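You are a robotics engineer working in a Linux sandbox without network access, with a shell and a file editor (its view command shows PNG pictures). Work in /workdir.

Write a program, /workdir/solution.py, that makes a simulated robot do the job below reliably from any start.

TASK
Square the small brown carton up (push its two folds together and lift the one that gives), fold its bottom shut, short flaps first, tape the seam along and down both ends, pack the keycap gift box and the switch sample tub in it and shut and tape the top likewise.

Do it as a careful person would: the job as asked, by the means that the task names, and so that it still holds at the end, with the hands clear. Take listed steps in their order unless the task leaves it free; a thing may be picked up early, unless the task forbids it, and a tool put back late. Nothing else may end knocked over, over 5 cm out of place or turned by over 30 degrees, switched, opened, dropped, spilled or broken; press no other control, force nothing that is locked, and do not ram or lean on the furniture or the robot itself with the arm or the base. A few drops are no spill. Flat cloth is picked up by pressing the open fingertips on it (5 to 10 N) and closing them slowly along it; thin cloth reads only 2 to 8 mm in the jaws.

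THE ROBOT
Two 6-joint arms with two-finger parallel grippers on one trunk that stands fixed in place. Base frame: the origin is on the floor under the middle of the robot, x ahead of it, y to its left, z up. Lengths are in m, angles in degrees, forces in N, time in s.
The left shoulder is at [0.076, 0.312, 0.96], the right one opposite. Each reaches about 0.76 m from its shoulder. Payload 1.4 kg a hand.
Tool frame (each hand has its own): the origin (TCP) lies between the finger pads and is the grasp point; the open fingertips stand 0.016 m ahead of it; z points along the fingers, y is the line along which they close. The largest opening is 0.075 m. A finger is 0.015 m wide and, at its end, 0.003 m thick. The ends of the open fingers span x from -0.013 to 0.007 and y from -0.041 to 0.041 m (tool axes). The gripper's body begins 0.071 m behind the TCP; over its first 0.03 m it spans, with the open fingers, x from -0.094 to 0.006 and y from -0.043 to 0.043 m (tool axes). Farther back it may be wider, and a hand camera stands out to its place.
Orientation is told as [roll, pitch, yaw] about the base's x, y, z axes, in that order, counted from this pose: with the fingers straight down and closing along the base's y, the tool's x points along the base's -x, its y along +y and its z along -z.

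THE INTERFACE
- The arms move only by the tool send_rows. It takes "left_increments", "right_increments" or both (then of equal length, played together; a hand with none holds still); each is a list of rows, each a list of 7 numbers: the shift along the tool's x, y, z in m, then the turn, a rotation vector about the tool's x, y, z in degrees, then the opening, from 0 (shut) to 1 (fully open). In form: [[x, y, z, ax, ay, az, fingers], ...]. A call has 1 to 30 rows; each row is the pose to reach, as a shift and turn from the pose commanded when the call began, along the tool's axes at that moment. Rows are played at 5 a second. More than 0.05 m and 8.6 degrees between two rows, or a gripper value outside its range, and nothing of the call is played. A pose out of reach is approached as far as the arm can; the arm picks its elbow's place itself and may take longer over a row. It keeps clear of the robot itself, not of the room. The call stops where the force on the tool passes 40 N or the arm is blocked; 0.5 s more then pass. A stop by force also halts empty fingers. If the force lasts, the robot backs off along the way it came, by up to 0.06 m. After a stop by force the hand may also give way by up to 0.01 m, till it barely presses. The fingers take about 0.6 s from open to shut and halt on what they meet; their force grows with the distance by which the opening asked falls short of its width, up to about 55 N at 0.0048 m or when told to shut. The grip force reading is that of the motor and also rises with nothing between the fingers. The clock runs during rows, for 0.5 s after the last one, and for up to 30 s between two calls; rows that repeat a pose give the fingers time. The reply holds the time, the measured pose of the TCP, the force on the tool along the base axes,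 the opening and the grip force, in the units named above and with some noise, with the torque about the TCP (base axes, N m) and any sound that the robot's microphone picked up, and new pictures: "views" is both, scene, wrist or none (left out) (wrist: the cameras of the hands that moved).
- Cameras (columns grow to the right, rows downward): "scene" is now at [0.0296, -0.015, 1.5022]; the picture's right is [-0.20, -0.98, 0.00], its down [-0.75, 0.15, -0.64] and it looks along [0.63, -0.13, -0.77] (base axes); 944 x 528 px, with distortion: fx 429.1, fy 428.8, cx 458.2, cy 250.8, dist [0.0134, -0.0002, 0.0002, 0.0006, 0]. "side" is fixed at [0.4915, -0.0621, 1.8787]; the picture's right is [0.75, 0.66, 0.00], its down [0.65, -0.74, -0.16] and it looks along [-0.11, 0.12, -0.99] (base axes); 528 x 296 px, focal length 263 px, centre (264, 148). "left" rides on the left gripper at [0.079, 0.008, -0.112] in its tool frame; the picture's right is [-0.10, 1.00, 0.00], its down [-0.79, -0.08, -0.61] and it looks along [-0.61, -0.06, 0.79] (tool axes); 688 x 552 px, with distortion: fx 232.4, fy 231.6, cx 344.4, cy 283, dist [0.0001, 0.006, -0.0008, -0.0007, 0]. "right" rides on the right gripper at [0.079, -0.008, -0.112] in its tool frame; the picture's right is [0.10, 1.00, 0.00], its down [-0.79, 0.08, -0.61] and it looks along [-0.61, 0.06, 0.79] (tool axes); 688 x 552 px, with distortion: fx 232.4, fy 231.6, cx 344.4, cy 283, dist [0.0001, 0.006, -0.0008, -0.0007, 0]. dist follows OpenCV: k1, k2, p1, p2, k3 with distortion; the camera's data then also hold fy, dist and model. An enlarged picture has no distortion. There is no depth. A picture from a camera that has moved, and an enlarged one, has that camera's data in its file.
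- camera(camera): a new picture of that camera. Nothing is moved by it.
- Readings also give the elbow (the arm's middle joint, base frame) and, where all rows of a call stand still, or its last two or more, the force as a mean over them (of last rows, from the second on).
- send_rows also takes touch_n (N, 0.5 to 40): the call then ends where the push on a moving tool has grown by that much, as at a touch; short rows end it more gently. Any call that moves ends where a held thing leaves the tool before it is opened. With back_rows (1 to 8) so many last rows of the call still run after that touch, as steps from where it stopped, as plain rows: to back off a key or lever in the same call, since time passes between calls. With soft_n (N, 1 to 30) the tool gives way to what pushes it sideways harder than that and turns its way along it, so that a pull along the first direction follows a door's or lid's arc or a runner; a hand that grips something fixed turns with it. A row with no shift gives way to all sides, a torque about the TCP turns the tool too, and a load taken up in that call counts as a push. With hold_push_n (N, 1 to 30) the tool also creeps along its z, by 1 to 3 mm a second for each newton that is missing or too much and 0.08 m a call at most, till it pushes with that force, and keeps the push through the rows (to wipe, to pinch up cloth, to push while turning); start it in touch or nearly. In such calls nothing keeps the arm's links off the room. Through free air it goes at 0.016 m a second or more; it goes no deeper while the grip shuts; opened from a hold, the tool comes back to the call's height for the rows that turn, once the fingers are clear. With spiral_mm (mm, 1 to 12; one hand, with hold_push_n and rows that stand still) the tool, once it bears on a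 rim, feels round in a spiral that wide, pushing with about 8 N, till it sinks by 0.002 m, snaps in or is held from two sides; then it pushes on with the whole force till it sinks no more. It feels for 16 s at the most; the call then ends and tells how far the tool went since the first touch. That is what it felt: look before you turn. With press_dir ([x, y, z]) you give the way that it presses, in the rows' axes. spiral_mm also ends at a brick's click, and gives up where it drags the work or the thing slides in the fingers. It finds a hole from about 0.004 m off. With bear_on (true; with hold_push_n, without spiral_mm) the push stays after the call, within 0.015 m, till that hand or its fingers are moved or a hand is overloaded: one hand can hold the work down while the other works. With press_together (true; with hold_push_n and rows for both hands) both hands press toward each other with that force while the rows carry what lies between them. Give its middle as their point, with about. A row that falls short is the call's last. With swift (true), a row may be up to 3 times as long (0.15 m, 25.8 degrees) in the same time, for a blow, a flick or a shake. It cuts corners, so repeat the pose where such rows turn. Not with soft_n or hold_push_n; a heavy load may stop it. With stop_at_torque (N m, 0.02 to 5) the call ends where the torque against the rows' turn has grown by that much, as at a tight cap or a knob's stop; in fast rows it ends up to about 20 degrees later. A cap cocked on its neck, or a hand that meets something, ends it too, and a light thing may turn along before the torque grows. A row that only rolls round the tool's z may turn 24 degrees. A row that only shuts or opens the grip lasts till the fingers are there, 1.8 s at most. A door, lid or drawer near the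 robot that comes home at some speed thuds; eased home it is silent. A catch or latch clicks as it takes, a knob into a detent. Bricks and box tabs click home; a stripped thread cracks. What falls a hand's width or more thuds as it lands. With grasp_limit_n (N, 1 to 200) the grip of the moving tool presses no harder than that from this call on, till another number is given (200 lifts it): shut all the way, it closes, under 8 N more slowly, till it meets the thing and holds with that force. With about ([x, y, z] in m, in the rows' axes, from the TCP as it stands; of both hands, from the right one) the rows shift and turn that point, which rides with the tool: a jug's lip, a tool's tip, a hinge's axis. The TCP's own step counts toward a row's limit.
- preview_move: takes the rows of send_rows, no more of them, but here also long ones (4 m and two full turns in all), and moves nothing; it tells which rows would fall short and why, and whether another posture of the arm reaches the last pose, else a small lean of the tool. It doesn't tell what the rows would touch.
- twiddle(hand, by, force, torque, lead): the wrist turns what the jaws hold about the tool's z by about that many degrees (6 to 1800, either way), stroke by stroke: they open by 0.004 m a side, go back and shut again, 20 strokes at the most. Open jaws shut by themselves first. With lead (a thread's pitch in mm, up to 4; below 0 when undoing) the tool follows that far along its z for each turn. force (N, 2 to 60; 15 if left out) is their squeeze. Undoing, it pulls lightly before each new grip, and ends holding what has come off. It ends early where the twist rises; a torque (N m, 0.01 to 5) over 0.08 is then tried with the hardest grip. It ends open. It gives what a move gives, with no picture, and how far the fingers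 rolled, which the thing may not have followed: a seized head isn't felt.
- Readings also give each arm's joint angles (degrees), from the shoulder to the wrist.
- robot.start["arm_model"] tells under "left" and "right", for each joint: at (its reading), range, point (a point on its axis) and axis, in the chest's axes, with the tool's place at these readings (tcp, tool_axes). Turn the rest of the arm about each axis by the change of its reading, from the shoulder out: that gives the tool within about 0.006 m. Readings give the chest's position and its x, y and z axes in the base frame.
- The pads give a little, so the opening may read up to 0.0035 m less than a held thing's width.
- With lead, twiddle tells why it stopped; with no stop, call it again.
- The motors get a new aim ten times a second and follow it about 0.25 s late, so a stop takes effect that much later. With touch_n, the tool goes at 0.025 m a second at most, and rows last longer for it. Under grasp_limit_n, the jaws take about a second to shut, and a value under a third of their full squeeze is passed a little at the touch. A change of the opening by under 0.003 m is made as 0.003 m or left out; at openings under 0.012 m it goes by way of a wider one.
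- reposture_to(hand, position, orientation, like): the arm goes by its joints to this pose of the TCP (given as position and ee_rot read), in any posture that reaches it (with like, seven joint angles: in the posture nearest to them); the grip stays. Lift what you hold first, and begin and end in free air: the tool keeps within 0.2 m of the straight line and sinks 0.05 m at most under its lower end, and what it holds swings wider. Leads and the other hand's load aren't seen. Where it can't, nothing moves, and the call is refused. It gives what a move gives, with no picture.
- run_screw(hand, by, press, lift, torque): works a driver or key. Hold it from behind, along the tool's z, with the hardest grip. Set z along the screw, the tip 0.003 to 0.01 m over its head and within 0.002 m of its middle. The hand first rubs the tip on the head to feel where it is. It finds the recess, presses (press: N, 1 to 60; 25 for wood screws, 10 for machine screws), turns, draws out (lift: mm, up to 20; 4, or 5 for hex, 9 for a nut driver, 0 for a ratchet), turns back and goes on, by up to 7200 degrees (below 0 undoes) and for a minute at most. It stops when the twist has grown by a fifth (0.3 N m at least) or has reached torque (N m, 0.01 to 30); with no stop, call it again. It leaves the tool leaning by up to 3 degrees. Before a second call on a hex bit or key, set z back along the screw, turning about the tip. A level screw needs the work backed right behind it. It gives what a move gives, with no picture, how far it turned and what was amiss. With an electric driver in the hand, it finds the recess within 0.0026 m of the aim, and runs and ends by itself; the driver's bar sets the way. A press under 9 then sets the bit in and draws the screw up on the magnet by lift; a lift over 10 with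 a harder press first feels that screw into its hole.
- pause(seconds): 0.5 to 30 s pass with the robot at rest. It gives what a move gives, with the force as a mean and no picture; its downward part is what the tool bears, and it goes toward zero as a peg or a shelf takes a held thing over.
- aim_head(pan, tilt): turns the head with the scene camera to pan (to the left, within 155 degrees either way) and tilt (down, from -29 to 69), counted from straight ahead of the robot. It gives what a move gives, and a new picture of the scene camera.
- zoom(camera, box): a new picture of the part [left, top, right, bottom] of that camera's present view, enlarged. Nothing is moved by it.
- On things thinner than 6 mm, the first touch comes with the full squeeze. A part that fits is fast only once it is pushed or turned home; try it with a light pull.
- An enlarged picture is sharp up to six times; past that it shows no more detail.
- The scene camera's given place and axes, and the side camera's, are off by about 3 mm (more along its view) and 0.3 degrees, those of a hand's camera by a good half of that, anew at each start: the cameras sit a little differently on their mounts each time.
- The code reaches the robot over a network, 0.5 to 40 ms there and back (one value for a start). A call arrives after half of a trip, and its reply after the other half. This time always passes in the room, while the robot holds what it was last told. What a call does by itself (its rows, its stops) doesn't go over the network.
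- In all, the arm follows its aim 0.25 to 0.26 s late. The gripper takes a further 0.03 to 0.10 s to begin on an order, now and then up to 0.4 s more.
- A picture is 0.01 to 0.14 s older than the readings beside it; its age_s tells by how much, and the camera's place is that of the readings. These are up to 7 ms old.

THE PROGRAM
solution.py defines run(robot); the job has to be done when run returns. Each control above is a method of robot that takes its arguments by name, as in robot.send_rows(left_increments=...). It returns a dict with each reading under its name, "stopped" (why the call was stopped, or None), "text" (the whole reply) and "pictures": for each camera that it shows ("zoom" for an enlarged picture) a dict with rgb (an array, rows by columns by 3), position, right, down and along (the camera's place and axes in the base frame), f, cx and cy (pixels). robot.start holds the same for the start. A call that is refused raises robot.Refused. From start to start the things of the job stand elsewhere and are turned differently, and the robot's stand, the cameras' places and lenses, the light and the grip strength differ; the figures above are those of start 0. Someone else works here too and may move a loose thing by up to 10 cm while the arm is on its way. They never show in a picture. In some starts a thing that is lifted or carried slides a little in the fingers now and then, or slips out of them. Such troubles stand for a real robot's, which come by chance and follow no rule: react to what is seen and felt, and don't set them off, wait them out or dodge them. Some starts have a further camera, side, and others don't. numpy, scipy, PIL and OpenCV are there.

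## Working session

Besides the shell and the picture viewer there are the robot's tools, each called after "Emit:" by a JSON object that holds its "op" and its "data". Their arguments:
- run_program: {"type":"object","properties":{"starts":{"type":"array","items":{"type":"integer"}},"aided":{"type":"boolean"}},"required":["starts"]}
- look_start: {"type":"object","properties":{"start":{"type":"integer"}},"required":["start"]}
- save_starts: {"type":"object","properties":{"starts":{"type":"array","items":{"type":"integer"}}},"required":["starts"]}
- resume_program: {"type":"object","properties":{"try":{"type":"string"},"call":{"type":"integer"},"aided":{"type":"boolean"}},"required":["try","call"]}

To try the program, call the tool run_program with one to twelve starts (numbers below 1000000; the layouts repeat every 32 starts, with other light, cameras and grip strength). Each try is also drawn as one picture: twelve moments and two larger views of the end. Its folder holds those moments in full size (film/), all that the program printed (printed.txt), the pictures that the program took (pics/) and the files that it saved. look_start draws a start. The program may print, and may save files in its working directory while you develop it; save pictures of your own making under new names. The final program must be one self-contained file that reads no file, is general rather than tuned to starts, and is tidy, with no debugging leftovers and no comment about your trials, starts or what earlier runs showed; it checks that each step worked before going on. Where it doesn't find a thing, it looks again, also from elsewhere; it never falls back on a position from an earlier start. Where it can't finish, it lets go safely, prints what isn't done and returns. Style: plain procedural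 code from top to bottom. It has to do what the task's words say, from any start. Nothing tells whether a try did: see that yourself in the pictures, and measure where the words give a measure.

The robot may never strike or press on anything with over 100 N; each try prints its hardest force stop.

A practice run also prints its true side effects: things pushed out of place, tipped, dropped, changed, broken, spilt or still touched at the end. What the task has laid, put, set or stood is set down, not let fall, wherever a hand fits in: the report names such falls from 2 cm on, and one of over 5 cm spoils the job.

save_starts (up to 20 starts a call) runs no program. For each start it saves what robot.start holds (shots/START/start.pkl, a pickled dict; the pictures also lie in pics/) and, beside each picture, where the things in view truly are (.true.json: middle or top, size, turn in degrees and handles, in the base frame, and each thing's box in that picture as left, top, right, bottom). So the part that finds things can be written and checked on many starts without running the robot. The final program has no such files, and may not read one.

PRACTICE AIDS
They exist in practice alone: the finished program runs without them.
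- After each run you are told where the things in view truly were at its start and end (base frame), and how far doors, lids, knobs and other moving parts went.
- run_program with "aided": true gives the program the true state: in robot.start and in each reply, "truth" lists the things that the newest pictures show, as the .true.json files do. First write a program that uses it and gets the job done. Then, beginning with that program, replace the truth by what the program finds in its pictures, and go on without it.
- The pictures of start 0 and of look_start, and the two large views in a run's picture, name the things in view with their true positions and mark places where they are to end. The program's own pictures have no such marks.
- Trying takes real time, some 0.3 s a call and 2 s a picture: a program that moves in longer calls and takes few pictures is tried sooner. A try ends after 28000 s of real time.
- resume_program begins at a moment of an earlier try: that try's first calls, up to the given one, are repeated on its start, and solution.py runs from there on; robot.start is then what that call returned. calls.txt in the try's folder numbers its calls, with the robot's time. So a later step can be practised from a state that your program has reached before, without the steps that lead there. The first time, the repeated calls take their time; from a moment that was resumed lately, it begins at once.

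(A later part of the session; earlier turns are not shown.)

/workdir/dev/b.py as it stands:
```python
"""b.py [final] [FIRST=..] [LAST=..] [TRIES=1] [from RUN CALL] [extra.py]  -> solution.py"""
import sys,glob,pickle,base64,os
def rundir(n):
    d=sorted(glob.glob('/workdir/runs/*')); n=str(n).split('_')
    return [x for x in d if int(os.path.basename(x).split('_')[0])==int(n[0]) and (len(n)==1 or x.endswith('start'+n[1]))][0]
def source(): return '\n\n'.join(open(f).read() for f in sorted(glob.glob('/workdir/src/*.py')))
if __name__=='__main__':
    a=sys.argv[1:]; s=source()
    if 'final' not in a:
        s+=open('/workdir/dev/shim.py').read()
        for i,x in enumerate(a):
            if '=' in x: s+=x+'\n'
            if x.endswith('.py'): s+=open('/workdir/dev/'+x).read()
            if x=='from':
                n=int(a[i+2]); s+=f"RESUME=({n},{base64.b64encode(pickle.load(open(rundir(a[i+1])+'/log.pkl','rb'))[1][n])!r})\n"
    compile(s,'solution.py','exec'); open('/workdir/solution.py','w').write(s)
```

```bash
cd /workdir; cat src/c_steps.py
```

```text
# ---------------------------------------------------------------- looking round

ITEMS = ('gift box', 'tub')


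def survey():
    """Finds the table's edge and the four things, and learns from the flat carton how far off each arm is."""
    park(*HANDS)
    S.head = call('aim_head', pan=-10, tilt=58)['pictures']['scene']
    before = scene_picture(vec(0.42, -0.17, TABLE), 0.62)
    S.edge = table_edge(before)
    flat = dict(shear=2, lying=True, sealed=False, far=0, left=0, near=0, right=0)
    searches = {'carton': (SimpleNamespace(x=0.45, y=-0.17, yaw=0, **flat), (0.17, 0.25), 36),
                'gift box': (SimpleNamespace(x=0.48, y=0.12, yaw=0), (0.25, 0.28), 88),
                'tub': (SimpleNamespace(x=0.48, y=0.12, yaw=0), (0.25, 0.28), 0),
                'gun': (SimpleNamespace(x=0.53, y=-0.5, yaw=5), (0.18, 0.2), 32)}
    picture = studied(before)
    S.things = {name: fit(picture, name, *search) for name, search in searches.items()}
    for name, thing in S.things.items():
        if not plain_to_see(name, thing):
            find(name)
    views = {hand: [] for hand in HANDS}
    for hand in HANDS:
        for pose in viewpoints(hand):
            travel(hand, pose)
            views[hand].append(wrist_picture(hand))
        park(hand)
    carton = S.things['carton']
    check(apart(carton, find('carton')) < 0.005, 'the carton has been moved')
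    for hand in HANDS:
        S.error[hand] = np.zeros(14)
        check(solve_error(hand, views[hand], before) > 0.35, f"the {hand} camera's pictures do not match the scene camera's")


def work_place():
    """Where the carton stands while its short flaps are folded and while it is packed."""
    far = np.interp(S.edge, [0.28, 0.38], [0, 1])
    return dict(x=np.clip(0.41, S.edge + 0.08, S.edge + 0.175), y=-0.02 + 0.05 * far, yaw=10 + 10 * far)


def taping_place():
    """The seam runs aslant there, so that the tape gun passes between the leaflet stands, the robot and the left arm."""
    far = np.interp(S.edge, [0.235, 0.335], [0, 1])
    return dict(x=np.clip(0.44, S.edge + 0.095, S.edge + 0.178), y=-0.16 + 0.05 * far, yaw=38 + 14 * far)


def clearance(hand, pose, but=()):
    arm = balls(hand, pose, laden=False)
    return min(gap_to_block(arm, *block) for block in blocks(but))


def shut_on(hand, what, force, least, most):
    set_jaws(hand, 0, grasp_limit_n=force)
    S.least[hand] = least
    check(least < jaws(hand) < most, f'the {hand} hand has no hold of {what}')


def holds(hand):
    return S.held[hand] is not None and jaws(hand) > S.least[hand]


def take_along(hand, name, points):
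    """Notes that the hand now carries a thing, given by balls round it."""
    p, R, _ = aim_of(hand)
    S.held[hand], S.load[hand] = name, [(*(R.T @ (ball[:3] - p)), ball[3]) for ball in points]


def release(hand, opening):
    S.held[hand], S.load[hand] = None, []
    set_jaws(hand, opening)


def lower(hand, most):
    """Lowers the hand till what it holds stands firm, which shows in the hand staying behind."""
    start, lags = aim_of(hand), []
    for drop in np.arange(0.005, most, 0.005):
        move({hand: [shifted(start, -drop * UP)]})
        lags.append(tool(hand)[0][2] - aim_of(hand)[0][2])
        if len(lags) > 1 and lags[-1] - lags[-2] > 0.002 and lags[-1] > 0.005:
            move({hand: [shifted(start, (lags[-1] - drop - 0.001) * UP)]})
            return
    raise Trouble('nothing bears what is being set down')


def corners_of(name):
    middle, yaw, half = block_of(name)
    return [np.r_[middle + rz(yaw) @ (half * (2 * np.array(signs) - 1)), 0] for signs in np.ndindex(2, 2, 2)]


# ---------------------------------------------------------------- the gift box and the tub

def item_grip(name, thing, turn, lean=0, tilt=0):
    R = rz(thing.yaw + turn) @ ry(lean) @ rx(tilt) @ FINGERS_DOWN
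    return at(thing, TABLE + SIZE[name][2] - 0.012 + 0.035 * abs(sin(tilt))), R, 1


def best_grip(name, thing, leans, tilts):
    """The most upright grip from above that the left hand can reach: its worth, turn, lean and tilt."""
    options = [(turn, lean, tilt) for turn in range(0, 360, 15 if name == 'tub' else 180) for lean in leans for tilt in tilts]
    worth = []
    for option in options:
        grip = item_grip(name, thing, *option)
        poses = grip, raised('left', grip, 0.06)
        spare = margin('left', *poses)
        room = min(clearance('left', pose, but=[name]) for pose in poses) if spare > 3 else 0
        worth.append(min(spare, 12) - 0.2 * abs(option[1]) - 0.6 * abs(option[2]) - 100 * (room < 0.004))
    return max(worth), *options[np.argmax(worth)]


def pick_up(name, leans, tilts):
    """Takes an item with the left hand, which closes in on it by its own camera; gives the lean of the grip."""
    aimed = False
    for _ in range(6):
        thing = S.things[name]
        worth, *style = best_grip(name, thing, leans, tilts)
        check(worth > -50, f'the {name} is out of reach')
        travel('left', raised('left', item_grip(name, thing, *style), 0.06 if aimed else 0.08))
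        seen = sighting(name, 'left') or find(name)
        S.things[name] = changed(seen, yaw=thing.yaw + wrap(seen.yaw - thing.yaw, 180))
        there = apart(seen, thing) < 0.01 and abs(S.things[name].yaw - thing.yaw) < 6
        if there and aimed:
            break
        aimed = there
    else:
        raise Trouble(f'the {name} does not stay in its place')
    grip = item_grip(name, S.things[name], *style)
    move({'left': [raised('left', grip, 0.045), grip]}, step=0.015, touch_n=20)
    shut_on('left', f'the {name}', 10, 0.045, 0.058)
    take_along('left', name, corners_of(name))
    S.taken_at = shifted(grip, opening=0)
    move({'left': [raised('left', S.taken_at, 0.055)]}, step=0.015)
    check(holds('left'), f'the {name} has slipped out')
    return style[1]


def put_down(name, place):
    travel('left', raised('left', place, 0.055), but=[name])
    move({'left': [shifted(place, 0.012 * UP)]}, step=0.015)
    move({'left': [place]}, step=0.005)
    release('left', 1)
    move({'left': [raised('left', shifted(place, opening=1), 0.06)]})


def squaring_place():
    return dict(x=max(0.43, S.edge + 0.09), y=max(-0.16, S.things['gun'].y + 0.31), yaw=0)


def right_side(name):
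    return min(corner[1] for corner in corners_of(name))


def handy(name):
    return right_side(name) > max(0.205, squaring_place()['y'] + 0.33) and best_grip(name, S.things[name], (0,), (0,))[0] > 8


def set_aside(name):
    """Moves an item to the best place that the hand can reach in the way that it has taken it."""
    find(name)
    lean = pick_up(name, range(-55, 11, 5), (0,) if name == 'tub' else range(-24, 25, 6))
    neighbours = [block_of(neighbour) for neighbour in S.things if neighbour != name]
    spots = [SimpleNamespace(x=x, y=y, yaw=0) for y in np.arange(0.265, 0.05, -0.025)
             for x in np.arange(S.edge + SIZE[name][0] / 2, min(0.565, S.edge + 0.25), 0.005)]

    def worth(spot):
        body = np.array([(spot.x + k * (SIZE[name][0] - 0.05) / 2, spot.y, TABLE + 0.02, 0.027) for k in (-1, 0, 1)])
        gap = min(0.035, *(gap_to_block(body, *block) for block in neighbours))
        return 10 * gap - 2 * (gap < 0.008) + (spot.y > 0.23) - abs(spot.x - max(0.34, S.edge + 0.06) - 0.12 * (name == 'tub')) + spot.y

    spot = next((spot for spot in sorted(spots, key=worth, reverse=True) if best_grip(name, spot, (lean,), (0,))[0] > -50), None)
    check(spot, f'there is no place for the {name}')
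    put_down(name, shifted(item_grip(name, spot, *best_grip(name, spot, (lean,), (0,))[1:]), opening=0))
    S.things[name] = spot
    S.things[name] = sighting(name, 'left') or find(name)
    check(apart(S.things[name], spot) < 0.03, f'the {name} is not where it was set down')


def make_room():
    """Sets the gift box and the tub aside, where they are out of the way and easy to take."""
    for name in 2 * sorted(ITEMS, key=lambda name: -S.things[name].y):
        S.things[name] = sighting(name) or S.things[name]
        if not handy(name):
            set_aside(name)
            stand_by('left')
    check(min(map(right_side, ITEMS)) > 0.18, "an item is still in the carton's way")


# ---------------------------------------------------------------- squaring the carton up

def slid_to(place, near, turn):
    """The flat or shut carton once it is near enough to a place; two fingertips on its top slide it, and it trails them a little."""
    carton = find('carton')
    if apart(carton, place) < near and abs(carton.yaw - place.yaw) < turn:
        return carton
    goal = changed(carton, x=place.x, y=place.y, yaw=place.yaw)
    top, spread = (TABLE + 0.012, vec(0, 0.12, 0)) if carton.lying else (hinge(carton, 'far')[0][2] + 0.002, vec(0.04, 0.08, 0))
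    over = 1.05 if carton.lying else 1.2

    def on_top(hand, k, up=0, force=0):
        Y = rz(carton.yaw + k * (goal.yaw - carton.yaw))
        tip = (1 - k) * at(carton, top + up) + k * at(goal, top + up) + SIDE[hand] * Y @ spread
        out = heading(bearing(tip - shoulder(hand)))
        R = leaned(hand, tip, axes(0.3 * (out - SIDE[hand] * Y[:, 1]) - UP, -out), 14)
        return fingertips(hand, tip - 0.005 * R[:, 0], R, -force * UP)

    for hand in HANDS:
        travel(hand, on_top(hand, 0, 0.03))
    check_unmoved('carton')
    move({hand: [on_top(hand, 0, 0, 4)] for hand in HANDS}, step=0.006)
    move({hand: [on_top(hand, k, 0, 4) for k in np.linspace(0, over, 12)] for hand in HANDS}, step=0.008, turn=3)
    move({hand: [on_top(hand, over, 0.04)] for hand in HANDS}, step=0.01)
    S.things['carton'] = goal
    stand_by(*HANDS)
    return find('carton')


def fold_line(carton):
    """Of a lying carton: the middle of its left lower crease, and the way along its lower wall."""
    right = -heading(carton.yaw + 90)
    return at(carton, TABLE) - (0.11 + 0.075 * cos(carton.shear)) * right, right


def rising_fold(crease, right, shear):
    """Where the right fold is when the walls have opened so far."""
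    return crease + (0.22 + 0.15 * cos(shear)) * right + (BOARD + 0.15 * sin(shear)) * UP


def anchor(crease, yaw, shear, push=0, press=0):
    """The shut left fingertips on the table, as a stop for the left fold."""
    right = -heading(yaw + 90)
    R = leaned('left', crease, rpy(-np.interp(shear, [70, 105], [33, 52]), 0, yaw))
    return fingertips('left', crease - 0.007 * right, R, push * right - press * UP)


def crack_open(carton, push, height):
    """The left fingers stand against the left fold; the right ones push the right fold toward it and lift it."""
    crease, right = fold_line(carton)
    start = crease + 0.39 * right

    def stop(force):
        return anchor(crease, carton.yaw, 0, 0.9 * force, 8 + 0.4 * force)

    def pusher(tip, force=0 * UP):
        return fingertips('right', tip, leaned('right', tip, rpy(16, 0, carton.yaw)), force)

    def lifter(shear, force, back=0):
        return pusher(rising_fold(felt, right, shear) + back * right, -force * right)

    travel('left', anchor(crease + 0.05 * UP, carton.yaw, 0))
    travel('right', pusher(start + 0.05 * UP))
    check_unmoved('carton')
    move({'left': [anchor(crease + 0.015 * UP, carton.yaw, 0)], 'right': [pusher(start + 0.015 * UP)]})
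    move({'left': [anchor(crease - 0.003 * UP, carton.yaw, 0), stop(0)], 'right': [pusher(start), pusher(start, -1.5 * UP)]}, step=0.005)
    # The right fingertips feel where the table is, and where the fold is once the carton lies against the left ones.
    level = (tip_of('right')[2] - TABLE) * UP
    move({'left': [stop(4)], 'right': [pusher(crease + 0.356 * right + level + 0.003 * UP)]}, step=0.005)
    felt = crease + level + ((tip_of('right') - crease) @ right - 0.371) * right
    move({'left': [stop(0), stop(0), stop(4), stop(6), stop(push), stop(push), stop(8), stop(8)],
          'right': [lifter(0, 0, 0.01), lifter(height, 0, 0.008), lifter(height, 4), lifter(5.4, 7), lifter(5.4, push), lifter(13, push),
                    lifter(24, 8), lifter(30, 8)]}, step=0.005)
    S.things['carton'] = sighting('carton', turn=4, shear=(2, 45)) or carton
    check(S.things['carton'].shear > 10, 'the fold did not give')
    move({'right': [lifter(shear, np.interp(shear, [30, 55], [8, 4])) for shear in range(33, 58, 3)]
          + [lifter(shear, 2, np.interp(shear, [10, 30], [0.03, 0])) for shear in range(52, 7, -4)]})
    move({'left': [anchor(crease + 0.04 * UP - 0.008 * right, carton.yaw, 0)], 'right': [shifted(aim_of('right'), 0.06 * UP + 0.02 * right)]})
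    S.things['carton'] = changed(S.things['carton'], shear=16)


def fork(crease, yaw, shear, up=None, back=0, press=None):
    """The open right jaws astride the right fold."""
    right = -heading(yaw + 90)
    up = np.interp(shear, [17, 40, 60, 95, 112], [0.002, 0.006, 0.006, 0.001, 0]) if up is None else up
    press = np.interp(shear, [95, 110, 130], [0, 4, 3]) if press is None else press
    push = np.interp(shear, [15, 45, 70, 110, 130], [7, 6, 2, 1.5, 0]) * (back == 0)
    wall = max(shear, 75)
    lower = rising_fold(crease, right, shear) + BOARD * UP + (0.003 * sin(wall) + back) * right
    lower -= (0.075 * sin(15) - up) * (UP + right * cos(wall) / sin(wall))
    tip = lower - 0.0375 * (cos(15) * right - sin(15) * UP)
    R = leaned('right', tip, rz(yaw) @ rx(15) @ ry(-np.interp(shear, [15, 80], [3, 20])) @ FINGERS_DOWN)
    return fingertips('right', tip, R, -push * right - press * UP, 1)


def open_out(carton, hold):
    """Raises the right fold and bends the walls past square, so that they spring back to it."""
    crease, right = fold_line(carton)
    shears, pushed = np.arange(carton.shear, 110, 2.4), crease - 0.003 * right
    ready = fork(crease, carton.yaw, carton.shear, back=0.015)
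    travel('left', anchor(crease + 0.04 * UP - 0.008 * right, carton.yaw, carton.shear))
    travel('right', shifted(ready, 0.05 * UP))
    move({'left': [anchor(crease + up * UP, carton.yaw, carton.shear, 0, press) for up, press in ((0.01, 0), (-0.003, 0), (0, 6))],
          'right': [shifted(ready, 0.01 * UP), ready, ready]}, step=0.008)
    ways = {'left': [anchor(crease, carton.yaw, shear, np.interp(shear, [15, 45, 70], [6, 5, 2]), np.interp(shear, [45, 80], [10, 4]))
                     for shear in shears],
            'right': [fork(pushed, carton.yaw, shear) for shear in shears]}
    move({hand: ways[hand][:1] for hand in HANDS}, step=0.004)
    send(ways)
    move({'left': [anchor(crease - 0.02 * right + 0.03 * UP, carton.yaw, 110), anchor(crease - 0.15 * right + 0.11 * UP, carton.yaw, 70)]})
    send({'right': [fork(pushed, carton.yaw, shear) for shear in range(112, 141, 2)]})
    call('pause', seconds=hold)
    send({'right': [fork(pushed, carton.yaw, shear, np.interp(shear, [90, 115], [0.008, 0])) for shear in range(138, 70, -3)]})
    move({'right': [shifted(aim_of('right'), 0.05 * UP + 0.02 * right)]})
    x, y, _ = crease + 0.11 * right
    S.things['carton'] = changed(carton, x=x, y=y, shear=88)


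def square_up():
    carton = find('carton', shear=(2, 100))
    if carton.shear < 10:
        crack_open(slid_to(SimpleNamespace(**squaring_place()), 0.025, 6), 18 + 2 * S.tries, (1.1, 1.6, 0.7, 1.3)[S.tries])
        carton = find('carton', shear=(2, 60))
        check(carton.shear > 10, 'the carton fell flat again')
    if carton.shear < 87:
        open_out(carton, 6 + 8 * S.tries)
    stand_by(*HANDS)
    check(abs(find('carton', shear=(2, 110)).shear - 90) < 4.5, 'the carton is not square')


# ---------------------------------------------------------------- moving the carton by a long flap

def on_flap(crease, M, slant, opening=0):
    """The left jaws, slanting, on a long flap; M has the flap's normal as x and the way from its crease to its edge as z."""
    z = -M @ vec(0, sin(slant), cos(slant))
    return crease + M @ vec(0, 0.0003 * slant, 0.04), axes(z, np.cross(M[:, 0], z)), opening


def stand_up():
    """Takes the lying carton by its upper flap and stands it with that end up."""
    if S.tries and not recognise(*(changed(S.things['carton'], lying=lying) for lying in (True, False))).lying:
        return
    make_room()
    carton = find('carton', far=(-20, 20))
    goal = changed(carton, **work_place(), lying=False, far=0, near=0)
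    start, end = hinge(carton, 'far')[0], hinge(goal, 'far')[0]

    def plan(slant, bend):
        M = rz(carton.yaw) @ ry(bend - 90)
        grip = on_flap(start + 0.001 * UP, M, slant, 0.2)
        astride = shifted(grip, min(0, 0.024 - FLAP * sin(bend)) * M[:, 0], opening=1)
        swing = []
        for k in np.linspace(0, 1, 9):
            M = rz(carton.yaw + k * (goal.yaw - carton.yaw)) @ ry((1 - k) * (bend - 90))
            lowest = min((M @ vec(x, 0, z))[2] for x in (0, -0.15) for z in (TABLE - end[2], FLAP))
            x, y, _ = start + k * (end - start)
            swing.append(on_flap(vec(x, y, TABLE + 0.05 - lowest), M, slant))
        return [shifted(astride, 0.018 * UP, 0.075), shifted(astride, back=0.055), astride, grip, *swing,
                *(on_flap(end + up * UP, rz(goal.yaw) @ ry(angle), slant) for up, angle in ((0.035, 0), (0, 18)))]

    def worth(style):
        poses = plan(*style)
        room = min(clearance('left', pose, but=S.things) for pose in poses[:5])
        return min(12, margin('left', *poses)) + 1000 * min(room, 0.02) - 0.05 * style[0] - 0.15 * style[1]

    poses = plan(*max(itertools.product(range(30, 51, 5), range(10, 40, 4)), key=worth))
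    stand_by('right')
    travel('left', poses[0])
    check_unmoved('carton')
    move({'left': poses[1:3]}, step=0.02)
    send({'left': [shifted(poses[2], k * (poses[3][0] - poses[2][0]), opening=1 - 0.85 * k) for k in np.linspace(0.2, 1, 5)]})
    shut_on('left', 'the flap', 20, 0.001, 0.025)
    take_along('left', 'carton', corners_of('carton'))
    move({'left': poses[4:-1]}, step=0.02)
    check(holds('left'), 'the flap has slipped out')
    S.things['carton'] = goal
    lower('left', 0.06)
    # The carton's weight has bent the flap inward, where it would be in the short flaps' way.
    p, R, _ = aim_of('left')
    bent, free = ((end + Q @ (p - end), Q @ R, 0) for Q in (turn_by(angle * heading(goal.yaw + 90)) for angle in (18, 3)))
    move({'left': [bent]}, turn=4)
    release('left', 0.5)
    move({'left': [shifted(free, opening=0.8), shifted(free, back=0.075, opening=0.8)]})
    stand_by('left')


def drag_to(place):
    """Takes the standing carton by a long flap and brings it to another place."""
    carton = find('carton', far=(-20, 20), near=(-20, 20))
    if apart(carton, SimpleNamespace(**place)) < 0.02 and abs(carton.yaw - place['yaw']) < 6:
        return
    stages = [changed(carton, **{key: getattr(carton, key) + k * (place[key] - getattr(carton, key)) for key in place})
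              for k in np.linspace(0, 1, 5)]
    lift = (0.002 if carton.sealed else 0.012) * UP

    def plan(flap, slant):
        grips = [on_flap(hinge(stage, flap)[0] - 0.001 * UP, rz(stage.yaw), slant) for stage in stages]
        return [shifted(grips[0], back=0.075, opening=0.8), shifted(grips[0], opening=0.8), *(shifted(grip, lift) for grip in grips),
                grips[-1], shifted(grips[-1], back=0.09, opening=0.8)]

    options = [(flap, slant) for flap in ('far', 'near') for slant in (25, 30, 35, 40, 45)]
    poses = plan(*max(options, key=lambda o: min(10, margin('left', *plan(*o))) - 0.1 * o[1] - max(10, getattr(carton, o[0]))))
    stand_by('right')
    travel('left', poses[0])
    check_unmoved('carton')
    move({'left': poses[1:2]}, step=0.02)
    shut_on('left', 'the flap', 25, 0.001, 0.008)
    take_along('left', 'carton', corners_of('carton'))
    move({'left': poses[2:-1]}, step=0.012, turn=4)
    S.things['carton'] = stages[-1]
    release('left', 0.8)
    move({'left': poses[-1:]}, step=0.025)
    stand_by('left')
    carton = find('carton', far=(-20, 20), near=(-20, 20))
    check(apart(carton, stages[-1]) < 0.025 and abs(carton.yaw - place['yaw']) < 8, 'the carton did not come along')


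def turn_for_taping():
    drag_to(taping_place())


# ---------------------------------------------------------------- folding the flaps

def on_fold(hand, carton, style, angle, radius, out=0, force=0):
    """Shut fingertips on the outside of a flap that stands at this angle."""
    flap, offset, leans, sides, turn = style
    crease, inward = hinge(carton, flap)
    along, normal = np.cross(UP, inward), sin(angle) * UP - cos(angle) * inward
    lean, side = (np.tan(np.radians(np.interp(angle, [0, 90, 150], values))) for values in (leans, sides))
    tip = crease + offset * along + radius * (sin(angle) * inward + cos(angle) * UP) + out * normal
    R = leaned(hand, tip, axes(lean * inward + side * along - UP, rz(turn) @ -inward), 14)
    tip += (0.002 + 0.01 * abs(R[:, 0] @ normal) + 0.002 * abs(R[:, 1] @ normal)) * normal + 0.003 * R[:, 0]
    return fingertips(hand, tip, R, -force * normal)


def fold_pair(carton, styles, top, hold, radius, force, steadying=()):
    """Both hands fold two facing flaps at once, so that the pushes cancel; a steadying hand pushes on its wall instead."""
    rest, first = max(30, top - 90), min(getattr(carton, style[0]) for style in styles.values())
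    lead = dict.fromkeys(HANDS, 0)

    def pose(hand, angle, out=0, push=0):
        if hand in steadying:
            return on_fold(hand, carton, styles[hand], 0, -0.015, out, push * cos(angle))
        fold = on_fold(hand, carton, styles[hand], angle, np.interp(angle, [30, 90], [radius + 0.005, radius]), out, push)
        return shifted(fold, lead[hand] * np.interp(angle, [70, 110], [1, 0]) * (push > 0) * hinge(carton, styles[hand][0])[1])

    def push_through(angles):
        move({hand: [pose(hand, angle, push=force * np.interp(angle, [first, first + 20], [0, 1])) for angle in angles] for hand in HANDS})

    for hand in HANDS:
        travel(hand, on_fold(hand, carton, styles[hand], first, 0.1 if first < 30 else 0.055, 0.035))
    check_unmoved('carton')
    move({hand: [on_fold(hand, carton, styles[hand], first, 0.06, 0.025), pose(hand, first, 0.01)] for hand in HANDS}, step=0.02)
    angle = first
    while angle < 68:
        push_through([angle + 5, angle + 10])
        angle += 10
        # A hand that stays behind would slide down its flap, so it is given a lead.
        for hand in HANDS:
            p, R, _ = pose(hand, angle)
            miss = (p + 0.016 * R[:, 2] - tip_of(hand)) @ hinge(carton, styles[hand][0])[1]
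            lead[hand] = np.clip(lead[hand] + miss, -0.01, 0.025)
    push_through(np.arange(top, angle, -6)[::-1])
    if hold:
        call('pause', seconds=hold)
    move({hand: [pose(hand, top + k * (rest - top), 0.015 * k) for k in np.linspace(0, 1, 10)]
          + [on_fold(hand, carton, styles[hand], rest, 0.065, 0.045)] for hand in HANDS})


def break_crease(carton, flap):
    """Bends a flap in with the jaws; a push against its fresh crease would shove the carton away or shear it."""
    hand, slants, offset = ('right', (36, 40), 0.015) if flap in HANDS else ('left', range(20, 50, 5), 0)
    (crease, inward), first = hinge(carton, flap), getattr(carton, flap)
    way = 1 if flap in ('near', 'right') else -1

    def plan(slant):
        grips = [on_flap(crease + offset * heading(carton.yaw) - 0.001 * UP, rz(bearing(way * inward)) @ ry(way * angle), slant)
                 for angle in (*np.linspace(first, 44, 8), 44, 34, 27, 20)]
        return [shifted(grips[0], back=0.075, opening=0.6), shifted(grips[0], opening=0.6), shifted(grips[0], opening=0.15),
                *grips, *(shifted(grips[-1], back=back, opening=0.45) for back in (0, 0, 0.09))]

    poses = plan(max(slants, key=lambda slant: min(10, margin(hand, *plan(slant))) - 0.1 * slant))
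    travel(hand, poses[0])
    check_unmoved('carton')
    move({hand: poses[1:3]}, step=0.02)
    shut_on(hand, 'the flap', 25, 0.001, 0.008)
    move({hand: poses[3:-3]})
    move({hand: poses[-3:]}, step=0.025)
    S.things['carton'] = changed(carton, **{flap: 20})
    stand_by(hand)


def broken_in(flaps, **spans):
    """The carton as it is seen once these flaps lean inward."""
    spans.update(dict.fromkeys(flaps, (-20, 110)))
    carton = find('carton', **spans)
    for flap in flaps:
        if getattr(carton, flap) < 12:
            break_crease(carton, flap)
            carton = find('carton', **spans)
            check(getattr(carton, flap) > 12, f'the {flap} flap did not bend')
    return carton


def fold_short_flaps():
    """Folds the short flaps so far past flat that they stay down."""
    drag_to(work_place())
    carton = find('carton', left=(-20, 110), right=(-20, 110)) if S.things['carton'].sealed else broken_in(HANDS, shear=(74, 104))
    fold_pair(carton, {hand: (hand, 0, (34, 32, 17), (0, 0, 0), 0) for hand in HANDS}, min(158, 152 + 3 * S.tries), 10, 0.05, 3.5)
    S.things['carton'] = changed(carton, left=92, right=92, shear=90)
    stand_by(*HANDS)
    carton = find('carton', left=(-20, 110), right=(-20, 110))
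    check(min(carton.left, carton.right) > 84, 'a short flap stands up again')


def astride_seam(carton, opening, up=0, force=0):
    """The open left fingertips, one on each long flap."""
    R = rpy(0, -35, carton.yaw - 90)
    tip = at(carton, hinge(carton, 'far')[0][2] + 0.004 + up) + 0.07 * heading(carton.yaw + 90)
    return fingertips('left', tip - 0.007 * R[:, 0], R, -force * UP, opening)


def beside_seam(carton, up=0, force=0):
    """The shut left fingertips on the far long flap, leaning out of the tape gun's way."""
    Y = rz(carton.yaw)
    z = unit(Y @ vec(-1.6, -1, -1))
    R = axes(z, np.cross(Y[:, 0], z))
    return fingertips('left', at(carton, hinge(carton, 'far')[0][2] + 0.002 + up) + Y @ vec(0.058, 0.07, 0), R, -force * UP)


def fold_long_flaps():
    """Folds the long flaps in so far that they stay half shut; gives the carton as it is then seen."""
    if S.tries % 2 and min(S.things['carton'].far, S.things['carton'].near) < 25:
        turn_for_taping()
    carton = broken_in(('near', 'far'))
    if min(carton.far, carton.near) < 33:
        styles = {'left': ('far', -0.015, (15, 12, 0), (40, 30, 0), 90), 'right': ('near', -0.015, (18, 14, 0), (0, 0, 0), -90)}
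        # The left arm yields more than the right one, so both aim a little to the near side.
        x, y, _ = at(carton, 0) - 0.003 * heading(carton.yaw)
        fold_pair(changed(carton, x=x, y=y), styles, 88, 0, 0.048, 5.5, [hand for hand in HANDS if getattr(carton, styles[hand][0]) > 33])
        S.things['carton'] = changed(carton, far=42, near=42)
        stand_by(*HANDS)
        carton = find('carton', far=(-20, 95), near=(-20, 95))
        check(min(carton.far, carton.near) > 33, 'a long flap did not fold')
    return carton


def hold_shut(carton):
    """Presses the long flaps down with the left hand, and leaves it there."""
    travel('left', astride_seam(carton, 1, 0.065))
    check_unmoved('carton')
    move({'left': [astride_seam(carton, 1, 0, 9), astride_seam(carton, 0.5, 0, 9)]}, step=0.006)
    move({'left': [astride_seam(carton, 0.5, -0.004, 16)]}, step=0.005)
    S.things['carton'] = changed(carton, far=85, near=85)
    check(tip_of('left')[2] < hinge(carton, 'far')[0][2] + 0.014, 'the long flaps do not shut')
    S.things['carton'] = changed(sighting('carton', turn=8) or carton, far=90, near=90)
    check(apart(S.things['carton'], carton) < 0.012, 'the carton has slid away under the fingers')
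```

```bash
cd /workdir; cat runs/099_start103/printed.txt | head -60; cat dev/lg.py | head -30; grep -n "" runs/099_start103/log.txt | wc -l
```

```text
(7:228) While shutting and taping the bottom: a long flap did not fold.
(10:406) While packing the gift box: the left hand has no hold of the gift box.
(10:417) While packing the gift box: the gift box is not to be seen in the carton.
(11:436) While packing the tub: the tub does not go down.
(11:457) While packing the tub: the left hand has no hold of the tub.
(11:476) While packing the tub: the tub does not stay in its place.
(11:502) While packing the tub: the tub does not go down.
(11:513) GAVE UP
"""lg.py RUN from to: the log's calls"""
import sys,pickle,numpy as np
from b import rundir,source
exec(compile(source(),'src','exec'))
L,St=pickle.load(open(rundir(sys.argv[1])+'/log.pkl','rb')); f=lambda v,n=0:','.join(f'{x:.{n}f}' for x in v)
def est(h):
    q=angles(h,tool(h)); dq=angles(h,aim_of(h))-q; J=jacobian(h,q); r=0.016*tool(h)[1][:,2]
    A=J.T@np.vstack([np.degrees(np.eye(3)),np.cross(r,np.eye(3)).T])/STIFFNESS[:,None]; w=vec(3,3,3,1,1,1)
    return np.linalg.lstsq(A*w[:,None],dq*w,rcond=None)[0]
for l in L:
    if l[1]=='send_rows' and int(sys.argv[2])<=l[0]<=int(sys.argv[3]):
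        vars(S).update(pickle.loads(St[l[0]])[0]); S.reply=l[3]; o=f"{l[0]} t{l[3]['t']:.0f} {[w for w in l[5] if w not in ('send','move','set_jaws')][-1]}"
        for h in HANDS:
            if h+'_increments' in l[2]: o+=f" | {h[0]} n{len(l[2][h+'_increments'])} tip {f(tip_of(h)*1000)} d {f((tool(h)[0]-aim_of(h)[0])*1000)} F {f(l[3][h+'_wrist_force'])} E {f(est(h),1)} o{jaws(h)*1000:.1f}"
        print(o,l[3].get('heard') or '')
163
```

```bash
cd /workdir/dev; python3 lg.py 99_103 375 440 | cut -c1-230
```

```text
375 t722 shut_on | l n1 tip 442,271,749 d 0,2,1 F 2,-2,0 E -0.2,-0.2,-1.5 o51.3 
376 t723 pick_up | l n4 tip 443,270,801 d 1,1,-2 F 0,-0,-2 E 0.0,-0.1,1.9 o51.3 
377 t727 travel | l n16 tip 473,26,947 d 0,1,-0 F -6,5,-4 E -0.2,-0.1,0.4 o51.3 
379 t732 pack | l n16 tip 506,42,771 d 0,1,0 F -7,5,0 E 0.1,-0.3,0.1 o51.3 
380 t733 pack | l n3 tip 507,43,762 d -0,1,1 F -6,5,2 E 0.4,-0.1,-1.1 o51.3 
381 t734 release | l n1 tip 507,43,759 d -0,2,-1 F -1,1,0 E -0.5,-0.4,1.3 o61.4 
382 t737 leave_inside | l n14 tip 473,27,946 d 1,2,-1 F 6,-4,1 E -0.7,-0.2,1.3 o61.4 
383 t741 travel | l n15 tip 302,422,1004 d -1,1,0 F 2,2,2 E 0.3,-0.2,-0.3 o61.4 
386 t746 travel | l n15 tip 474,27,947 d -1,1,0 F -2,3,-2 E -0.2,0.3,-0.3 o64.3 
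387 t754 pack_gift_box | l n17 tip 509,44,762 d -1,1,1 F -3,2,1 E 0.3,-0.1,-0.9 o64.3 
388 t755 shut_on | l n1 tip 511,43,762 d 1,1,1 F 1,-1,1 E -0.0,-0.2,-0.5 o55.4 
389 t757 pack_gift_box | l n5 tip 511,39,762 d 1,2,2 F -7,6,1 E 0.0,-0.3,-0.8 o55.1 
390 t758 release | l n1 tip 511,39,762 d 2,2,1 F 5,-4,-0 E -0.2,-0.3,-0.3 o61.0 
391 t761 leave_inside | l n15 tip 475,21,946 d -0,1,-1 F 7,-5,2 E -0.5,-0.0,1.0 o61.0 
392 t765 travel | l n15 tip 303,422,1005 d -0,1,0 F 2,2,2 E 0.4,-0.3,-0.6 o61.0 
395 t770 travel | l n15 tip 477,20,948 d 1,0,1 F -6,5,-3 E -0.2,0.1,-0.5 o67.1 
396 t778 pack_gift_box | l n17 tip 510,39,762 d -0,2,1 F 1,-2,1 E -0.1,-0.0,-0.5 o67.1 
397 t779 shut_on | l n1 tip 511,38,762 d 1,1,1 F -4,2,-0 E -0.3,-0.0,-0.3 o55.4 
398 t781 pack_gift_box | l n4 tip 512,36,764 d 1,2,3 F 3,-3,5 E 0.2,-0.0,-1.7 o54.7 
399 t782 release | l n1 tip 511,36,762 d 1,2,1 F 2,0,1 E -0.2,-0.2,-0.4 o61.7 
400 t785 leave_inside | l n15 tip 477,17,947 d 1,-0,-0 F 2,-1,0 E 0.4,-0.4,0.3 o61.7 
401 t789 travel | l n15 tip 302,422,1004 d -1,1,-0 F 3,2,2 E 0.2,-0.4,0.1 o61.7 
404 t794 travel | l n15 tip 476,17,946 d 0,0,-1 F 5,-3,0 E -0.0,-0.1,0.5 o65.7 
405 t802 pack_gift_box | l n17 tip 519,38,770 d 9,4,9 F -3,2,7 E -0.8,-0.7,-4.9 o65.9 
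406 t803 shut_on | l n1 tip 522,38,770 d 11,4,9 F -1,1,7 E -1.6,-1.1,-4.3 o60.8 
408 t806 release | l n1 tip 522,38,770 d 10,4,9 F -2,0,7 E -1.6,-1.1,-4.3 o60.8 
409 t807 back_away | l n3 tip 506,33,795 d 1,2,-0 F -4,3,-2 E -0.7,-0.3,0.8 o62.5 
410 t808 back_away | l n3 tip 500,31,829 d 2,3,-1 F 6,-4,0 E -0.9,-0.4,1.3 o62.5 
411 t810 back_away | l n3 tip 495,27,865 d 2,1,1 F -4,4,-1 E 0.2,-0.4,-0.3 o62.5 
412 t811 back_away | l n3 tip 487,25,897 d -0,1,-1 F -3,2,-1 E -0.7,-0.1,1.4 o62.5 
413 t812 back_away | l n3 tip 481,23,931 d 0,2,-1 F 4,-3,0 E -0.6,-0.1,1.2 o62.5 
414 t813 back_away | l n3 tip 473,22,967 d 0,1,0 F -5,5,-2 E 0.0,-0.1,0.1 o62.5 
415 t816 travel | l n15 tip 303,423,1004 d -0,2,-0 F 4,2,3 E 0.1,-0.4,0.9 o62.5 
424 t827 travel | l n11 tip 553,263,834 d 1,1,0 F -8,0,-0 E -0.1,0.0,-0.4 o75.1 
426 t828 travel | l n3 tip 567,269,835 d 1,1,1 F 7,-0,-0 E 0.3,-0.2,-0.8 o75.1 
428 t829 travel | l n3 tip 569,268,813 d -0,1,-1 F 4,-1,0 E 0.2,-0.0,0.9 o75.1 
430 t832 pick_up | l n6 tip 563,268,756 d 0,1,2 F -1,-1,1 E 0.2,-0.6,-1.6 o75.1 
431 t835 shut_on | l n1 tip 563,267,754 d -0,1,0 F 2,-1,0 E 0.2,-0.3,-0.4 o50.9 
432 t836 pick_up | l n4 tip 563,267,807 d 0,1,-2 F -2,-1,-2 E -0.2,0.2,1.6 o50.9 
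433 t842 travel | l n26 tip 464,17,953 d -1,1,1 F -2,2,-0 E 0.1,-0.1,-0.8 o50.9 
435 t847 pack | l n16 tip 449,14,782 d 1,2,10 F 6,-4,12 E -0.5,0.5,-7.5 o50.9 
436 t848 pack | l n3 tip 448,15,779 d 1,3,16 F -2,2,21 E -0.6,0.7,-13.0 o50.9 
438 t854 set_down | l n16 tip 469,-2,947 d 18,-12,2 F -4,3,-3 E -2.1,1.3,-0.3 o50.9 
439 t861 travel | l n29 tip 564,267,810 d 1,0,1 F 7,0,0 E -0.2,-0.0,-0.5 o50.9 
440 t862 put_down | l n3 tip 564,267,768 d 0,0,2 F 1,0,1 E -0.0,-0.2,-1.3 o50.9 
```

```bash
cd /workdir; grep -n -i "inside\|gift\|carton" runs/099_start103/log.txt | sed -n 40,140p | cut -c1-260; ls runs/099_start103/pics | sed -n 1,400p | tr '\n' ' ' | tail -c 1500; cat dev/xlog.py
```

```text
65:[207] carton 488,-103 y52 v.93 e.58 c.90 T 488,-102,866 y52 t90 fbf=16 lbf=93 rbf=94 Kw=93 lw=87 rw=87
66:[213] carton 488,-102 y51 n17 f18 v.99 e.63 c.88 T 490,-102,866 y51 t90 Kbf=17 fbf=16 lbf=93 rbf=94 Kw=93 lw=87 rw=87
67:[216] carton 488,-101 y51 v.95 e.59 c.83 T 490,-102,866 y51 t90 Kbf=17 fbf=16 lbf=93 rbf=94 Kw=93 lw=87 rw=87
68:[228] carton 468,-125 y58 f22 n48 v1.00 e.59 c.89 T 469,-124,866 y58 t90 Kbf=21 fbf=45 lbf=93 rbf=94 ftf=2 Kw=93 lw=87 rw=87
71:[231] carton 466,-125 y58 f22 n49 v1.00 e.60 c.89 T 469,-124,866 y58 t90 Kbf=21 fbf=45 lbf=93 rbf=94 ftf=2 Kw=93 lw=87 rw=87
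72:[233] carton 467,-126 y58 v.99 e.60 c.89 T 469,-124,866 y58 t90 Kbf=21 fbf=45 lbf=93 rbf=94 ftf=2 Kw=93 lw=87 rw=87
73:[240] carton 489,-112 y51 f13 n47 v.98 e.63 c.89 T 491,-112,866 y51 t90 Kbf=13 fbf=45 lbf=93 rbf=94 ftf=2 Kw=93 lw=87 rw=87
74:[241] carton 489,-112 y51 n47 f14 v.98 e.63 c.89 T 491,-112,866 y51 t90 Kbf=13 fbf=45 lbf=93 rbf=94 ftf=2 Kw=93 lw=87 rw=87
75:[244] carton 489,-112 y51 v.98 e.62 c.87 T 491,-112,866 y51 t90 Kbf=13 fbf=45 lbf=93 rbf=94 ftf=2 Kw=93 lw=87 rw=87
76:[256] carton 489,-116 y54 f45 n46 v1.00 e.59 c.88 T 491,-116,866 y54 t90 Kbf=44 fbf=45 lbf=93 rbf=94 ftf=2 Kw=93 lw=87 rw=87
77:[258] carton 487,-115 y54 v.56 e.60 c.92 T 491,-116,866 y54 t90 Kbf=44 fbf=45 lbf=93 rbf=94 ftf=2 Kw=93 lw=87 rw=87
78:[261] carton 487,-112 y55 v.63 e.60 c.89 T 493,-114,866 y54 t90 Kbf=90 fbf=90 lbf=93 rbf=94 Ktf=2 Kw=93 lw=87 rw=87
82:[287] carton 487,-117 y54 v.94 e.54 c.82 T 490,-117,866 y54 t90 Kbf=90 fbf=90 lbf=93 rbf=94 ftf=4 Kw=92 lw=88 rw=88
83:[313] carton 492,-114 y56 v1.00 e.52 c.69 T 495,-114,866 y56 t90 Kbf=90 fbf=90 lbf=93 rbf=94 Kw=92 lw=88 rw=88
84:== 8 [314] t615 tipping the carton over
85:[315] gift box 440,264 y1 v1.00 e.90 c.73 T 445,267,758 y-180
87:[317] gift box 440,264 y1 v1.00 e.88 c.73 T 445,267,758 y-180
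89:[319] carton 493,-115 y56 v1.00 e.52 c.69 T 495,-114,866 y56 t90 Kbf=90 fbf=90 lbf=93 rbf=94 Kw=92 lw=88 rw=88
90:[322] carton 493,-114 y56 v.90 e.49 c.66 T 495,-114,866 y56 t90 Kbf=90 fbf=90 lbf=93 rbf=94 Kw=92 lw=88 rw=88
91:[328] carton 458,-35 y11 v1.00 e.59 c.70 T 461,-37,866 y11 t90 Kbf=90 fbf=90 lbf=93 rbf=94 Ktf=2 Kw=92 lw=88 rw=88
92:[331] carton 458,-35 y11 v1.00 e.55 c.70 T 461,-37,866 y11 t90 Kbf=90 fbf=90 lbf=93 rbf=94 Ktf=2 Kw=92 lw=88 rw=88
93:[341] carton 434,-32 y8 v1.00 e.41 c.85 T 481,-26,895 y7 t180 Kbf=90 fbf=90 lbf=92 rbf=93 Kw=93 lw=87 rw=87
94:[341] carton 478,-27 y8 v1.00 e.64 c.84 T 481,-26,895 y7 t180 Kbf=90 fbf=90 lbf=92 rbf=93 Kw=93 lw=87 rw=87
95:== 9 [341] t674 standing the carton upright
96:[342] gift box 440,264 y0 v1.00 e.88 c.71 T 445,267,758 y-180
98:[344] gift box 440,264 y1 v1.00 e.88 c.71 T 445,267,758 y-180
100:[346] carton 479,-27 y8 f1 v1.00 e.65 c.84 T 481,-26,895 y7 t180 Kbf=90 fbf=90 lbf=92 rbf=93 Kw=93 lw=87 rw=87
101:[348] carton 479,-27 y8 v.74 e.64 c.87 T 481,-26,895 y7 t180 Kbf=90 fbf=90 lbf=92 rbf=93 Kw=93 lw=87 rw=87
102:== 10 [366] t710 packing the gift box
103:[367] carton 472,25 y24 f-1 n-0 v1.00 e.68 c.80 T 472,32,792 y23 t90 Kbf=90 fbf=90 lbf=90 rbf=93 Kw=93 lw=87 rw=87
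104:[368] carton 473,25 y24 f-1 l0 n0 r1 v1.00 e.66 c.80 T 472,32,792 y23 t90 Kbf=90 fbf=90 lbf=90 rbf=93 Kw=93 lw=87 rw=87
105:[369] gift box 440,264 y1 v1.00 e.90 c.65 T 445,267,758 y-180
106:[371] w gift box 442,267 y0 v.72 e.93 c.30 T 445,267,758 y-180
107:[373] w gift box 442,269 y1 v.66 e.89 c.28 T 445,267,758 y-180
108:[378] carton 473,22 y24 v.74 e.60 c.72 T 472,32,792 y23 t90 Kbf=90 fbf=90 lbf=90 rbf=92 Kw=93 lw=87 rw=87
109:[384] carton 476,25 y25 f-1 l0 n1 r-1 v1.00 e.63 c.76 T 477,32,792 y25 t90 Kbf=90 fbf=90 lbf=90 rbf=90 Kw=93 lw=87 rw=87
110:[385] gift box 506,46 y115 v.43 e.93 c.76 T 508,48,765 y114
111:[385] gift box 517,51 y114 v.71 e.59 c.68 T 508,48,765 y114
112:[393] carton 480,26 y25 f-0 l2 n1 r1 v1.00 e.63 c.76 T 479,35,792 y24 t90 Kbf=90 fbf=90 lbf=90 rbf=90 Kw=93 lw=87 rw=87
113:[394] gift box 508,45 y113 v.40 e.93 c.76 T 510,47,765 y113
114:[394] gift box 520,50 y114 v.70 e.62 c.66 T 510,47,765 y113
115:[402] carton 480,26 y24 f-1 l1 n1 r-0 v1.00 e.63 c.76 T 479,35,792 y24 t90 Kbf=90 fbf=90 lbf=90 rbf=90 Kw=93 lw=87 rw=87
116:[403] gift box 507,44 y114 v.40 e.92 c.77 T 510,46,765 y113
117:[403] gift box 520,49 y117 v.70 e.62 c.64 T 510,46,765 y113
118:While packing the gift box: the left hand has no hold of the gift box.
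119:[416] carton 478,28 y25 f-1 l2 n1 r-1 v1.00 e.63 c.78 T 479,35,792 y24 t90 Kbf=90 fbf=90 lbf=90 rbf=90 Kw=93 lw=87 rw=87
120:[417] gift box 511,48 y117 v.42 e.63 c.63 T 503,45,765 y113
121:[417] gift box 501,43 y114 v.37 e.95 c.76 T 503,45,765 y113
122:While packing the gift box: the gift box is not to be seen in the carton.
123:[419] carton 478,27 y25 f-1 l2 n1 r-1 v1.00 e.66 c.78 T 479,35,792 y24 t90 Kbf=90 fbf=90 lbf=90 rbf=90 Kw=93 lw=87 rw=87
124:[420] gift box 502,42 y115 v.37 e.91 c.74 T 503,45,765 y113
125:[420] gift box 510,43 y125 v.41 e.63 c.67 T 503,45,765 y113
127:[421] carton 478,27 y25 f-1 n1 v1.00 e.65 c.78 T 479,35,792 y24 t90 Kbf=90 fbf=90 lbf=90 rbf=90 Kw=93 lw=87 rw=87
128:[422] carton 479,26 y25 f-1 l2 n1 r-1 v1.00 e.66 c.78 T 479,35,792 y24 t90 Kbf=90 fbf=90 lbf=90 rbf=90 Kw=93 lw=87 rw=87
133:[434] carton 479,26 y25 v.83 e.60 c.71 T 479,35,792 y24 t90 Kbf=90 fbf=90 lbf=90 rbf=90 Kw=93 lw=87 rw=87
135:[447] carton 474,25 y25 f-0 n-2 v1.00 e.66 c.77 T 474,32,792 y25 t90 Kbf=90 fbf=90 lbf=90 rbf=90 Kw=93 lw=87 rw=87
136:[448] carton 474,25 y25 f-1 l2 n-2 r-1 v1.00 e.68 c.77 T 474,32,792 y25 t90 Kbf=90 fbf=90 lbf=90 rbf=90 Kw=93 lw=87 rw=87
142:[462] carton 474,25 y25 f-1 n-2 v1.00 e.67 c.77 T 474,32,792 y25 t90 Kbf=90 fbf=90 lbf=90 rbf=90 Kw=93 lw=87 rw=87
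143:[463] carton 474,25 y25 f-1 l2 n-2 r-1 v1.00 e.66 c.77 T 474,32,792 y25 t90 Kbf=90 fbf=90 lbf=90 rbf=90 Kw=93 lw=87 rw=87
152:[481] carton 474,25 y25 f-1 n-2 v1.00 e.67 c.77 T 474,32,792 y25 t90 Kbf=90 fbf=90 lbf=90 rbf=90 Kw=93 lw=87 rw=87
153:[482] carton 474,25 y25 f-1 l-0 n-2 r-1 v1.00 e.69 c.77 T 474,32,792 y25 t90 Kbf=90 fbf=90 lbf=90 rbf=90 Kw=93 lw=87 rw=87
161:[500] carton 473,24 y25 v.83 e.60 c.70 T 473,32,792 y25 t90 Kbf=90 fbf=90 lbf=90 rbf=90 Kw=93 lw=87 rw=87
n 377_zoom.png 388_zoom.json 388_zoom.png 389_zoom.json 389_zoom.png 390_zoom.json 390_zoom.png 391_zoom.json 391_zoom.png 392_zoom.json 392_zoom.png 393_zoom.json 393_zoom.png 395_zoom.json 395_zoom.png 415_zoom.json 415_zoom.png 416_zoom.json 416_zoom.png 417_zoom.json 417_zoom.png 419_left.json 419_left.png 421_left.json 421_left.png 426_zoom.json 426_zoom.png 432_zoom.json 432_zoom.png 433_zoom.json 433_zoom.png 442_zoom.json 442_zoom.png 443_zoom.json 443_zoom.png 451_zoom.json 451_zoom.png 452_zoom.json 452_zoom.png 466_zoom.json 466_zoom.png 467_zoom.json 467_zoom.png 469_zoom.json 469_zoom.png 470_zoom.json 470_zoom.png 471_zoom.json 471_zoom.png 472_zoom.json 472_zoom.png 473_zoom.json 473_zoom.png 475_left.json 475_left.png 477_left.json 477_left.png 479_left.json 479_left.png 485_zoom.json 485_zoom.png 498_zoom.json 498_zoom.png 499_zoom.json 499_zoom.png 500_zoom.json 500_zoom.png 502_left.json 502_left.png 504_left.json 504_left.png 506_left.json 506_left.png 514_zoom.json 514_zoom.png 515_zoom.json 515_zoom.png 516_zoom.json 516_zoom.png 518_left.json 518_left.png 520_left.json 520_left.png 522_left.json 522_left.png 524_left.json 524_left.png 526_left.json 526_left.png 528_left.json 528_left.png 533_zoom.json 533_zoom.png 534_zoom.json 534_zoom.png 535_zoom.json 535_zoom.png 537_left.json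 537_left.png 540_left.json 540_left.png 542_left.json 542_left.png 544_left.json 544_left.png 546_left.json 546_left.png 548_left.json 548_left.png 553_zoom.json 553_zoom.png _rs = roller_slip
def roller_slip():
    s = _rs(); print('! slip', (s * 1000).round(), (S.hub * 1000).round()); return s
_si = seen_inside
def seen_inside(c, n, g):
    t = _si(c, n, g); k = D.known; ci, b = k['small brown carton inside'], k[LONG[n]]
    print('! inside', t and (1000 * rz(c.yaw).T @ (at(t, 0) - at(c, 0))).round(1)[:2], 'T', (rz(ci['yaw'] + 90).T @ (np.array(b['centre']) - np.array(ci['top'])) * 1000).round()[:2]); return t
```

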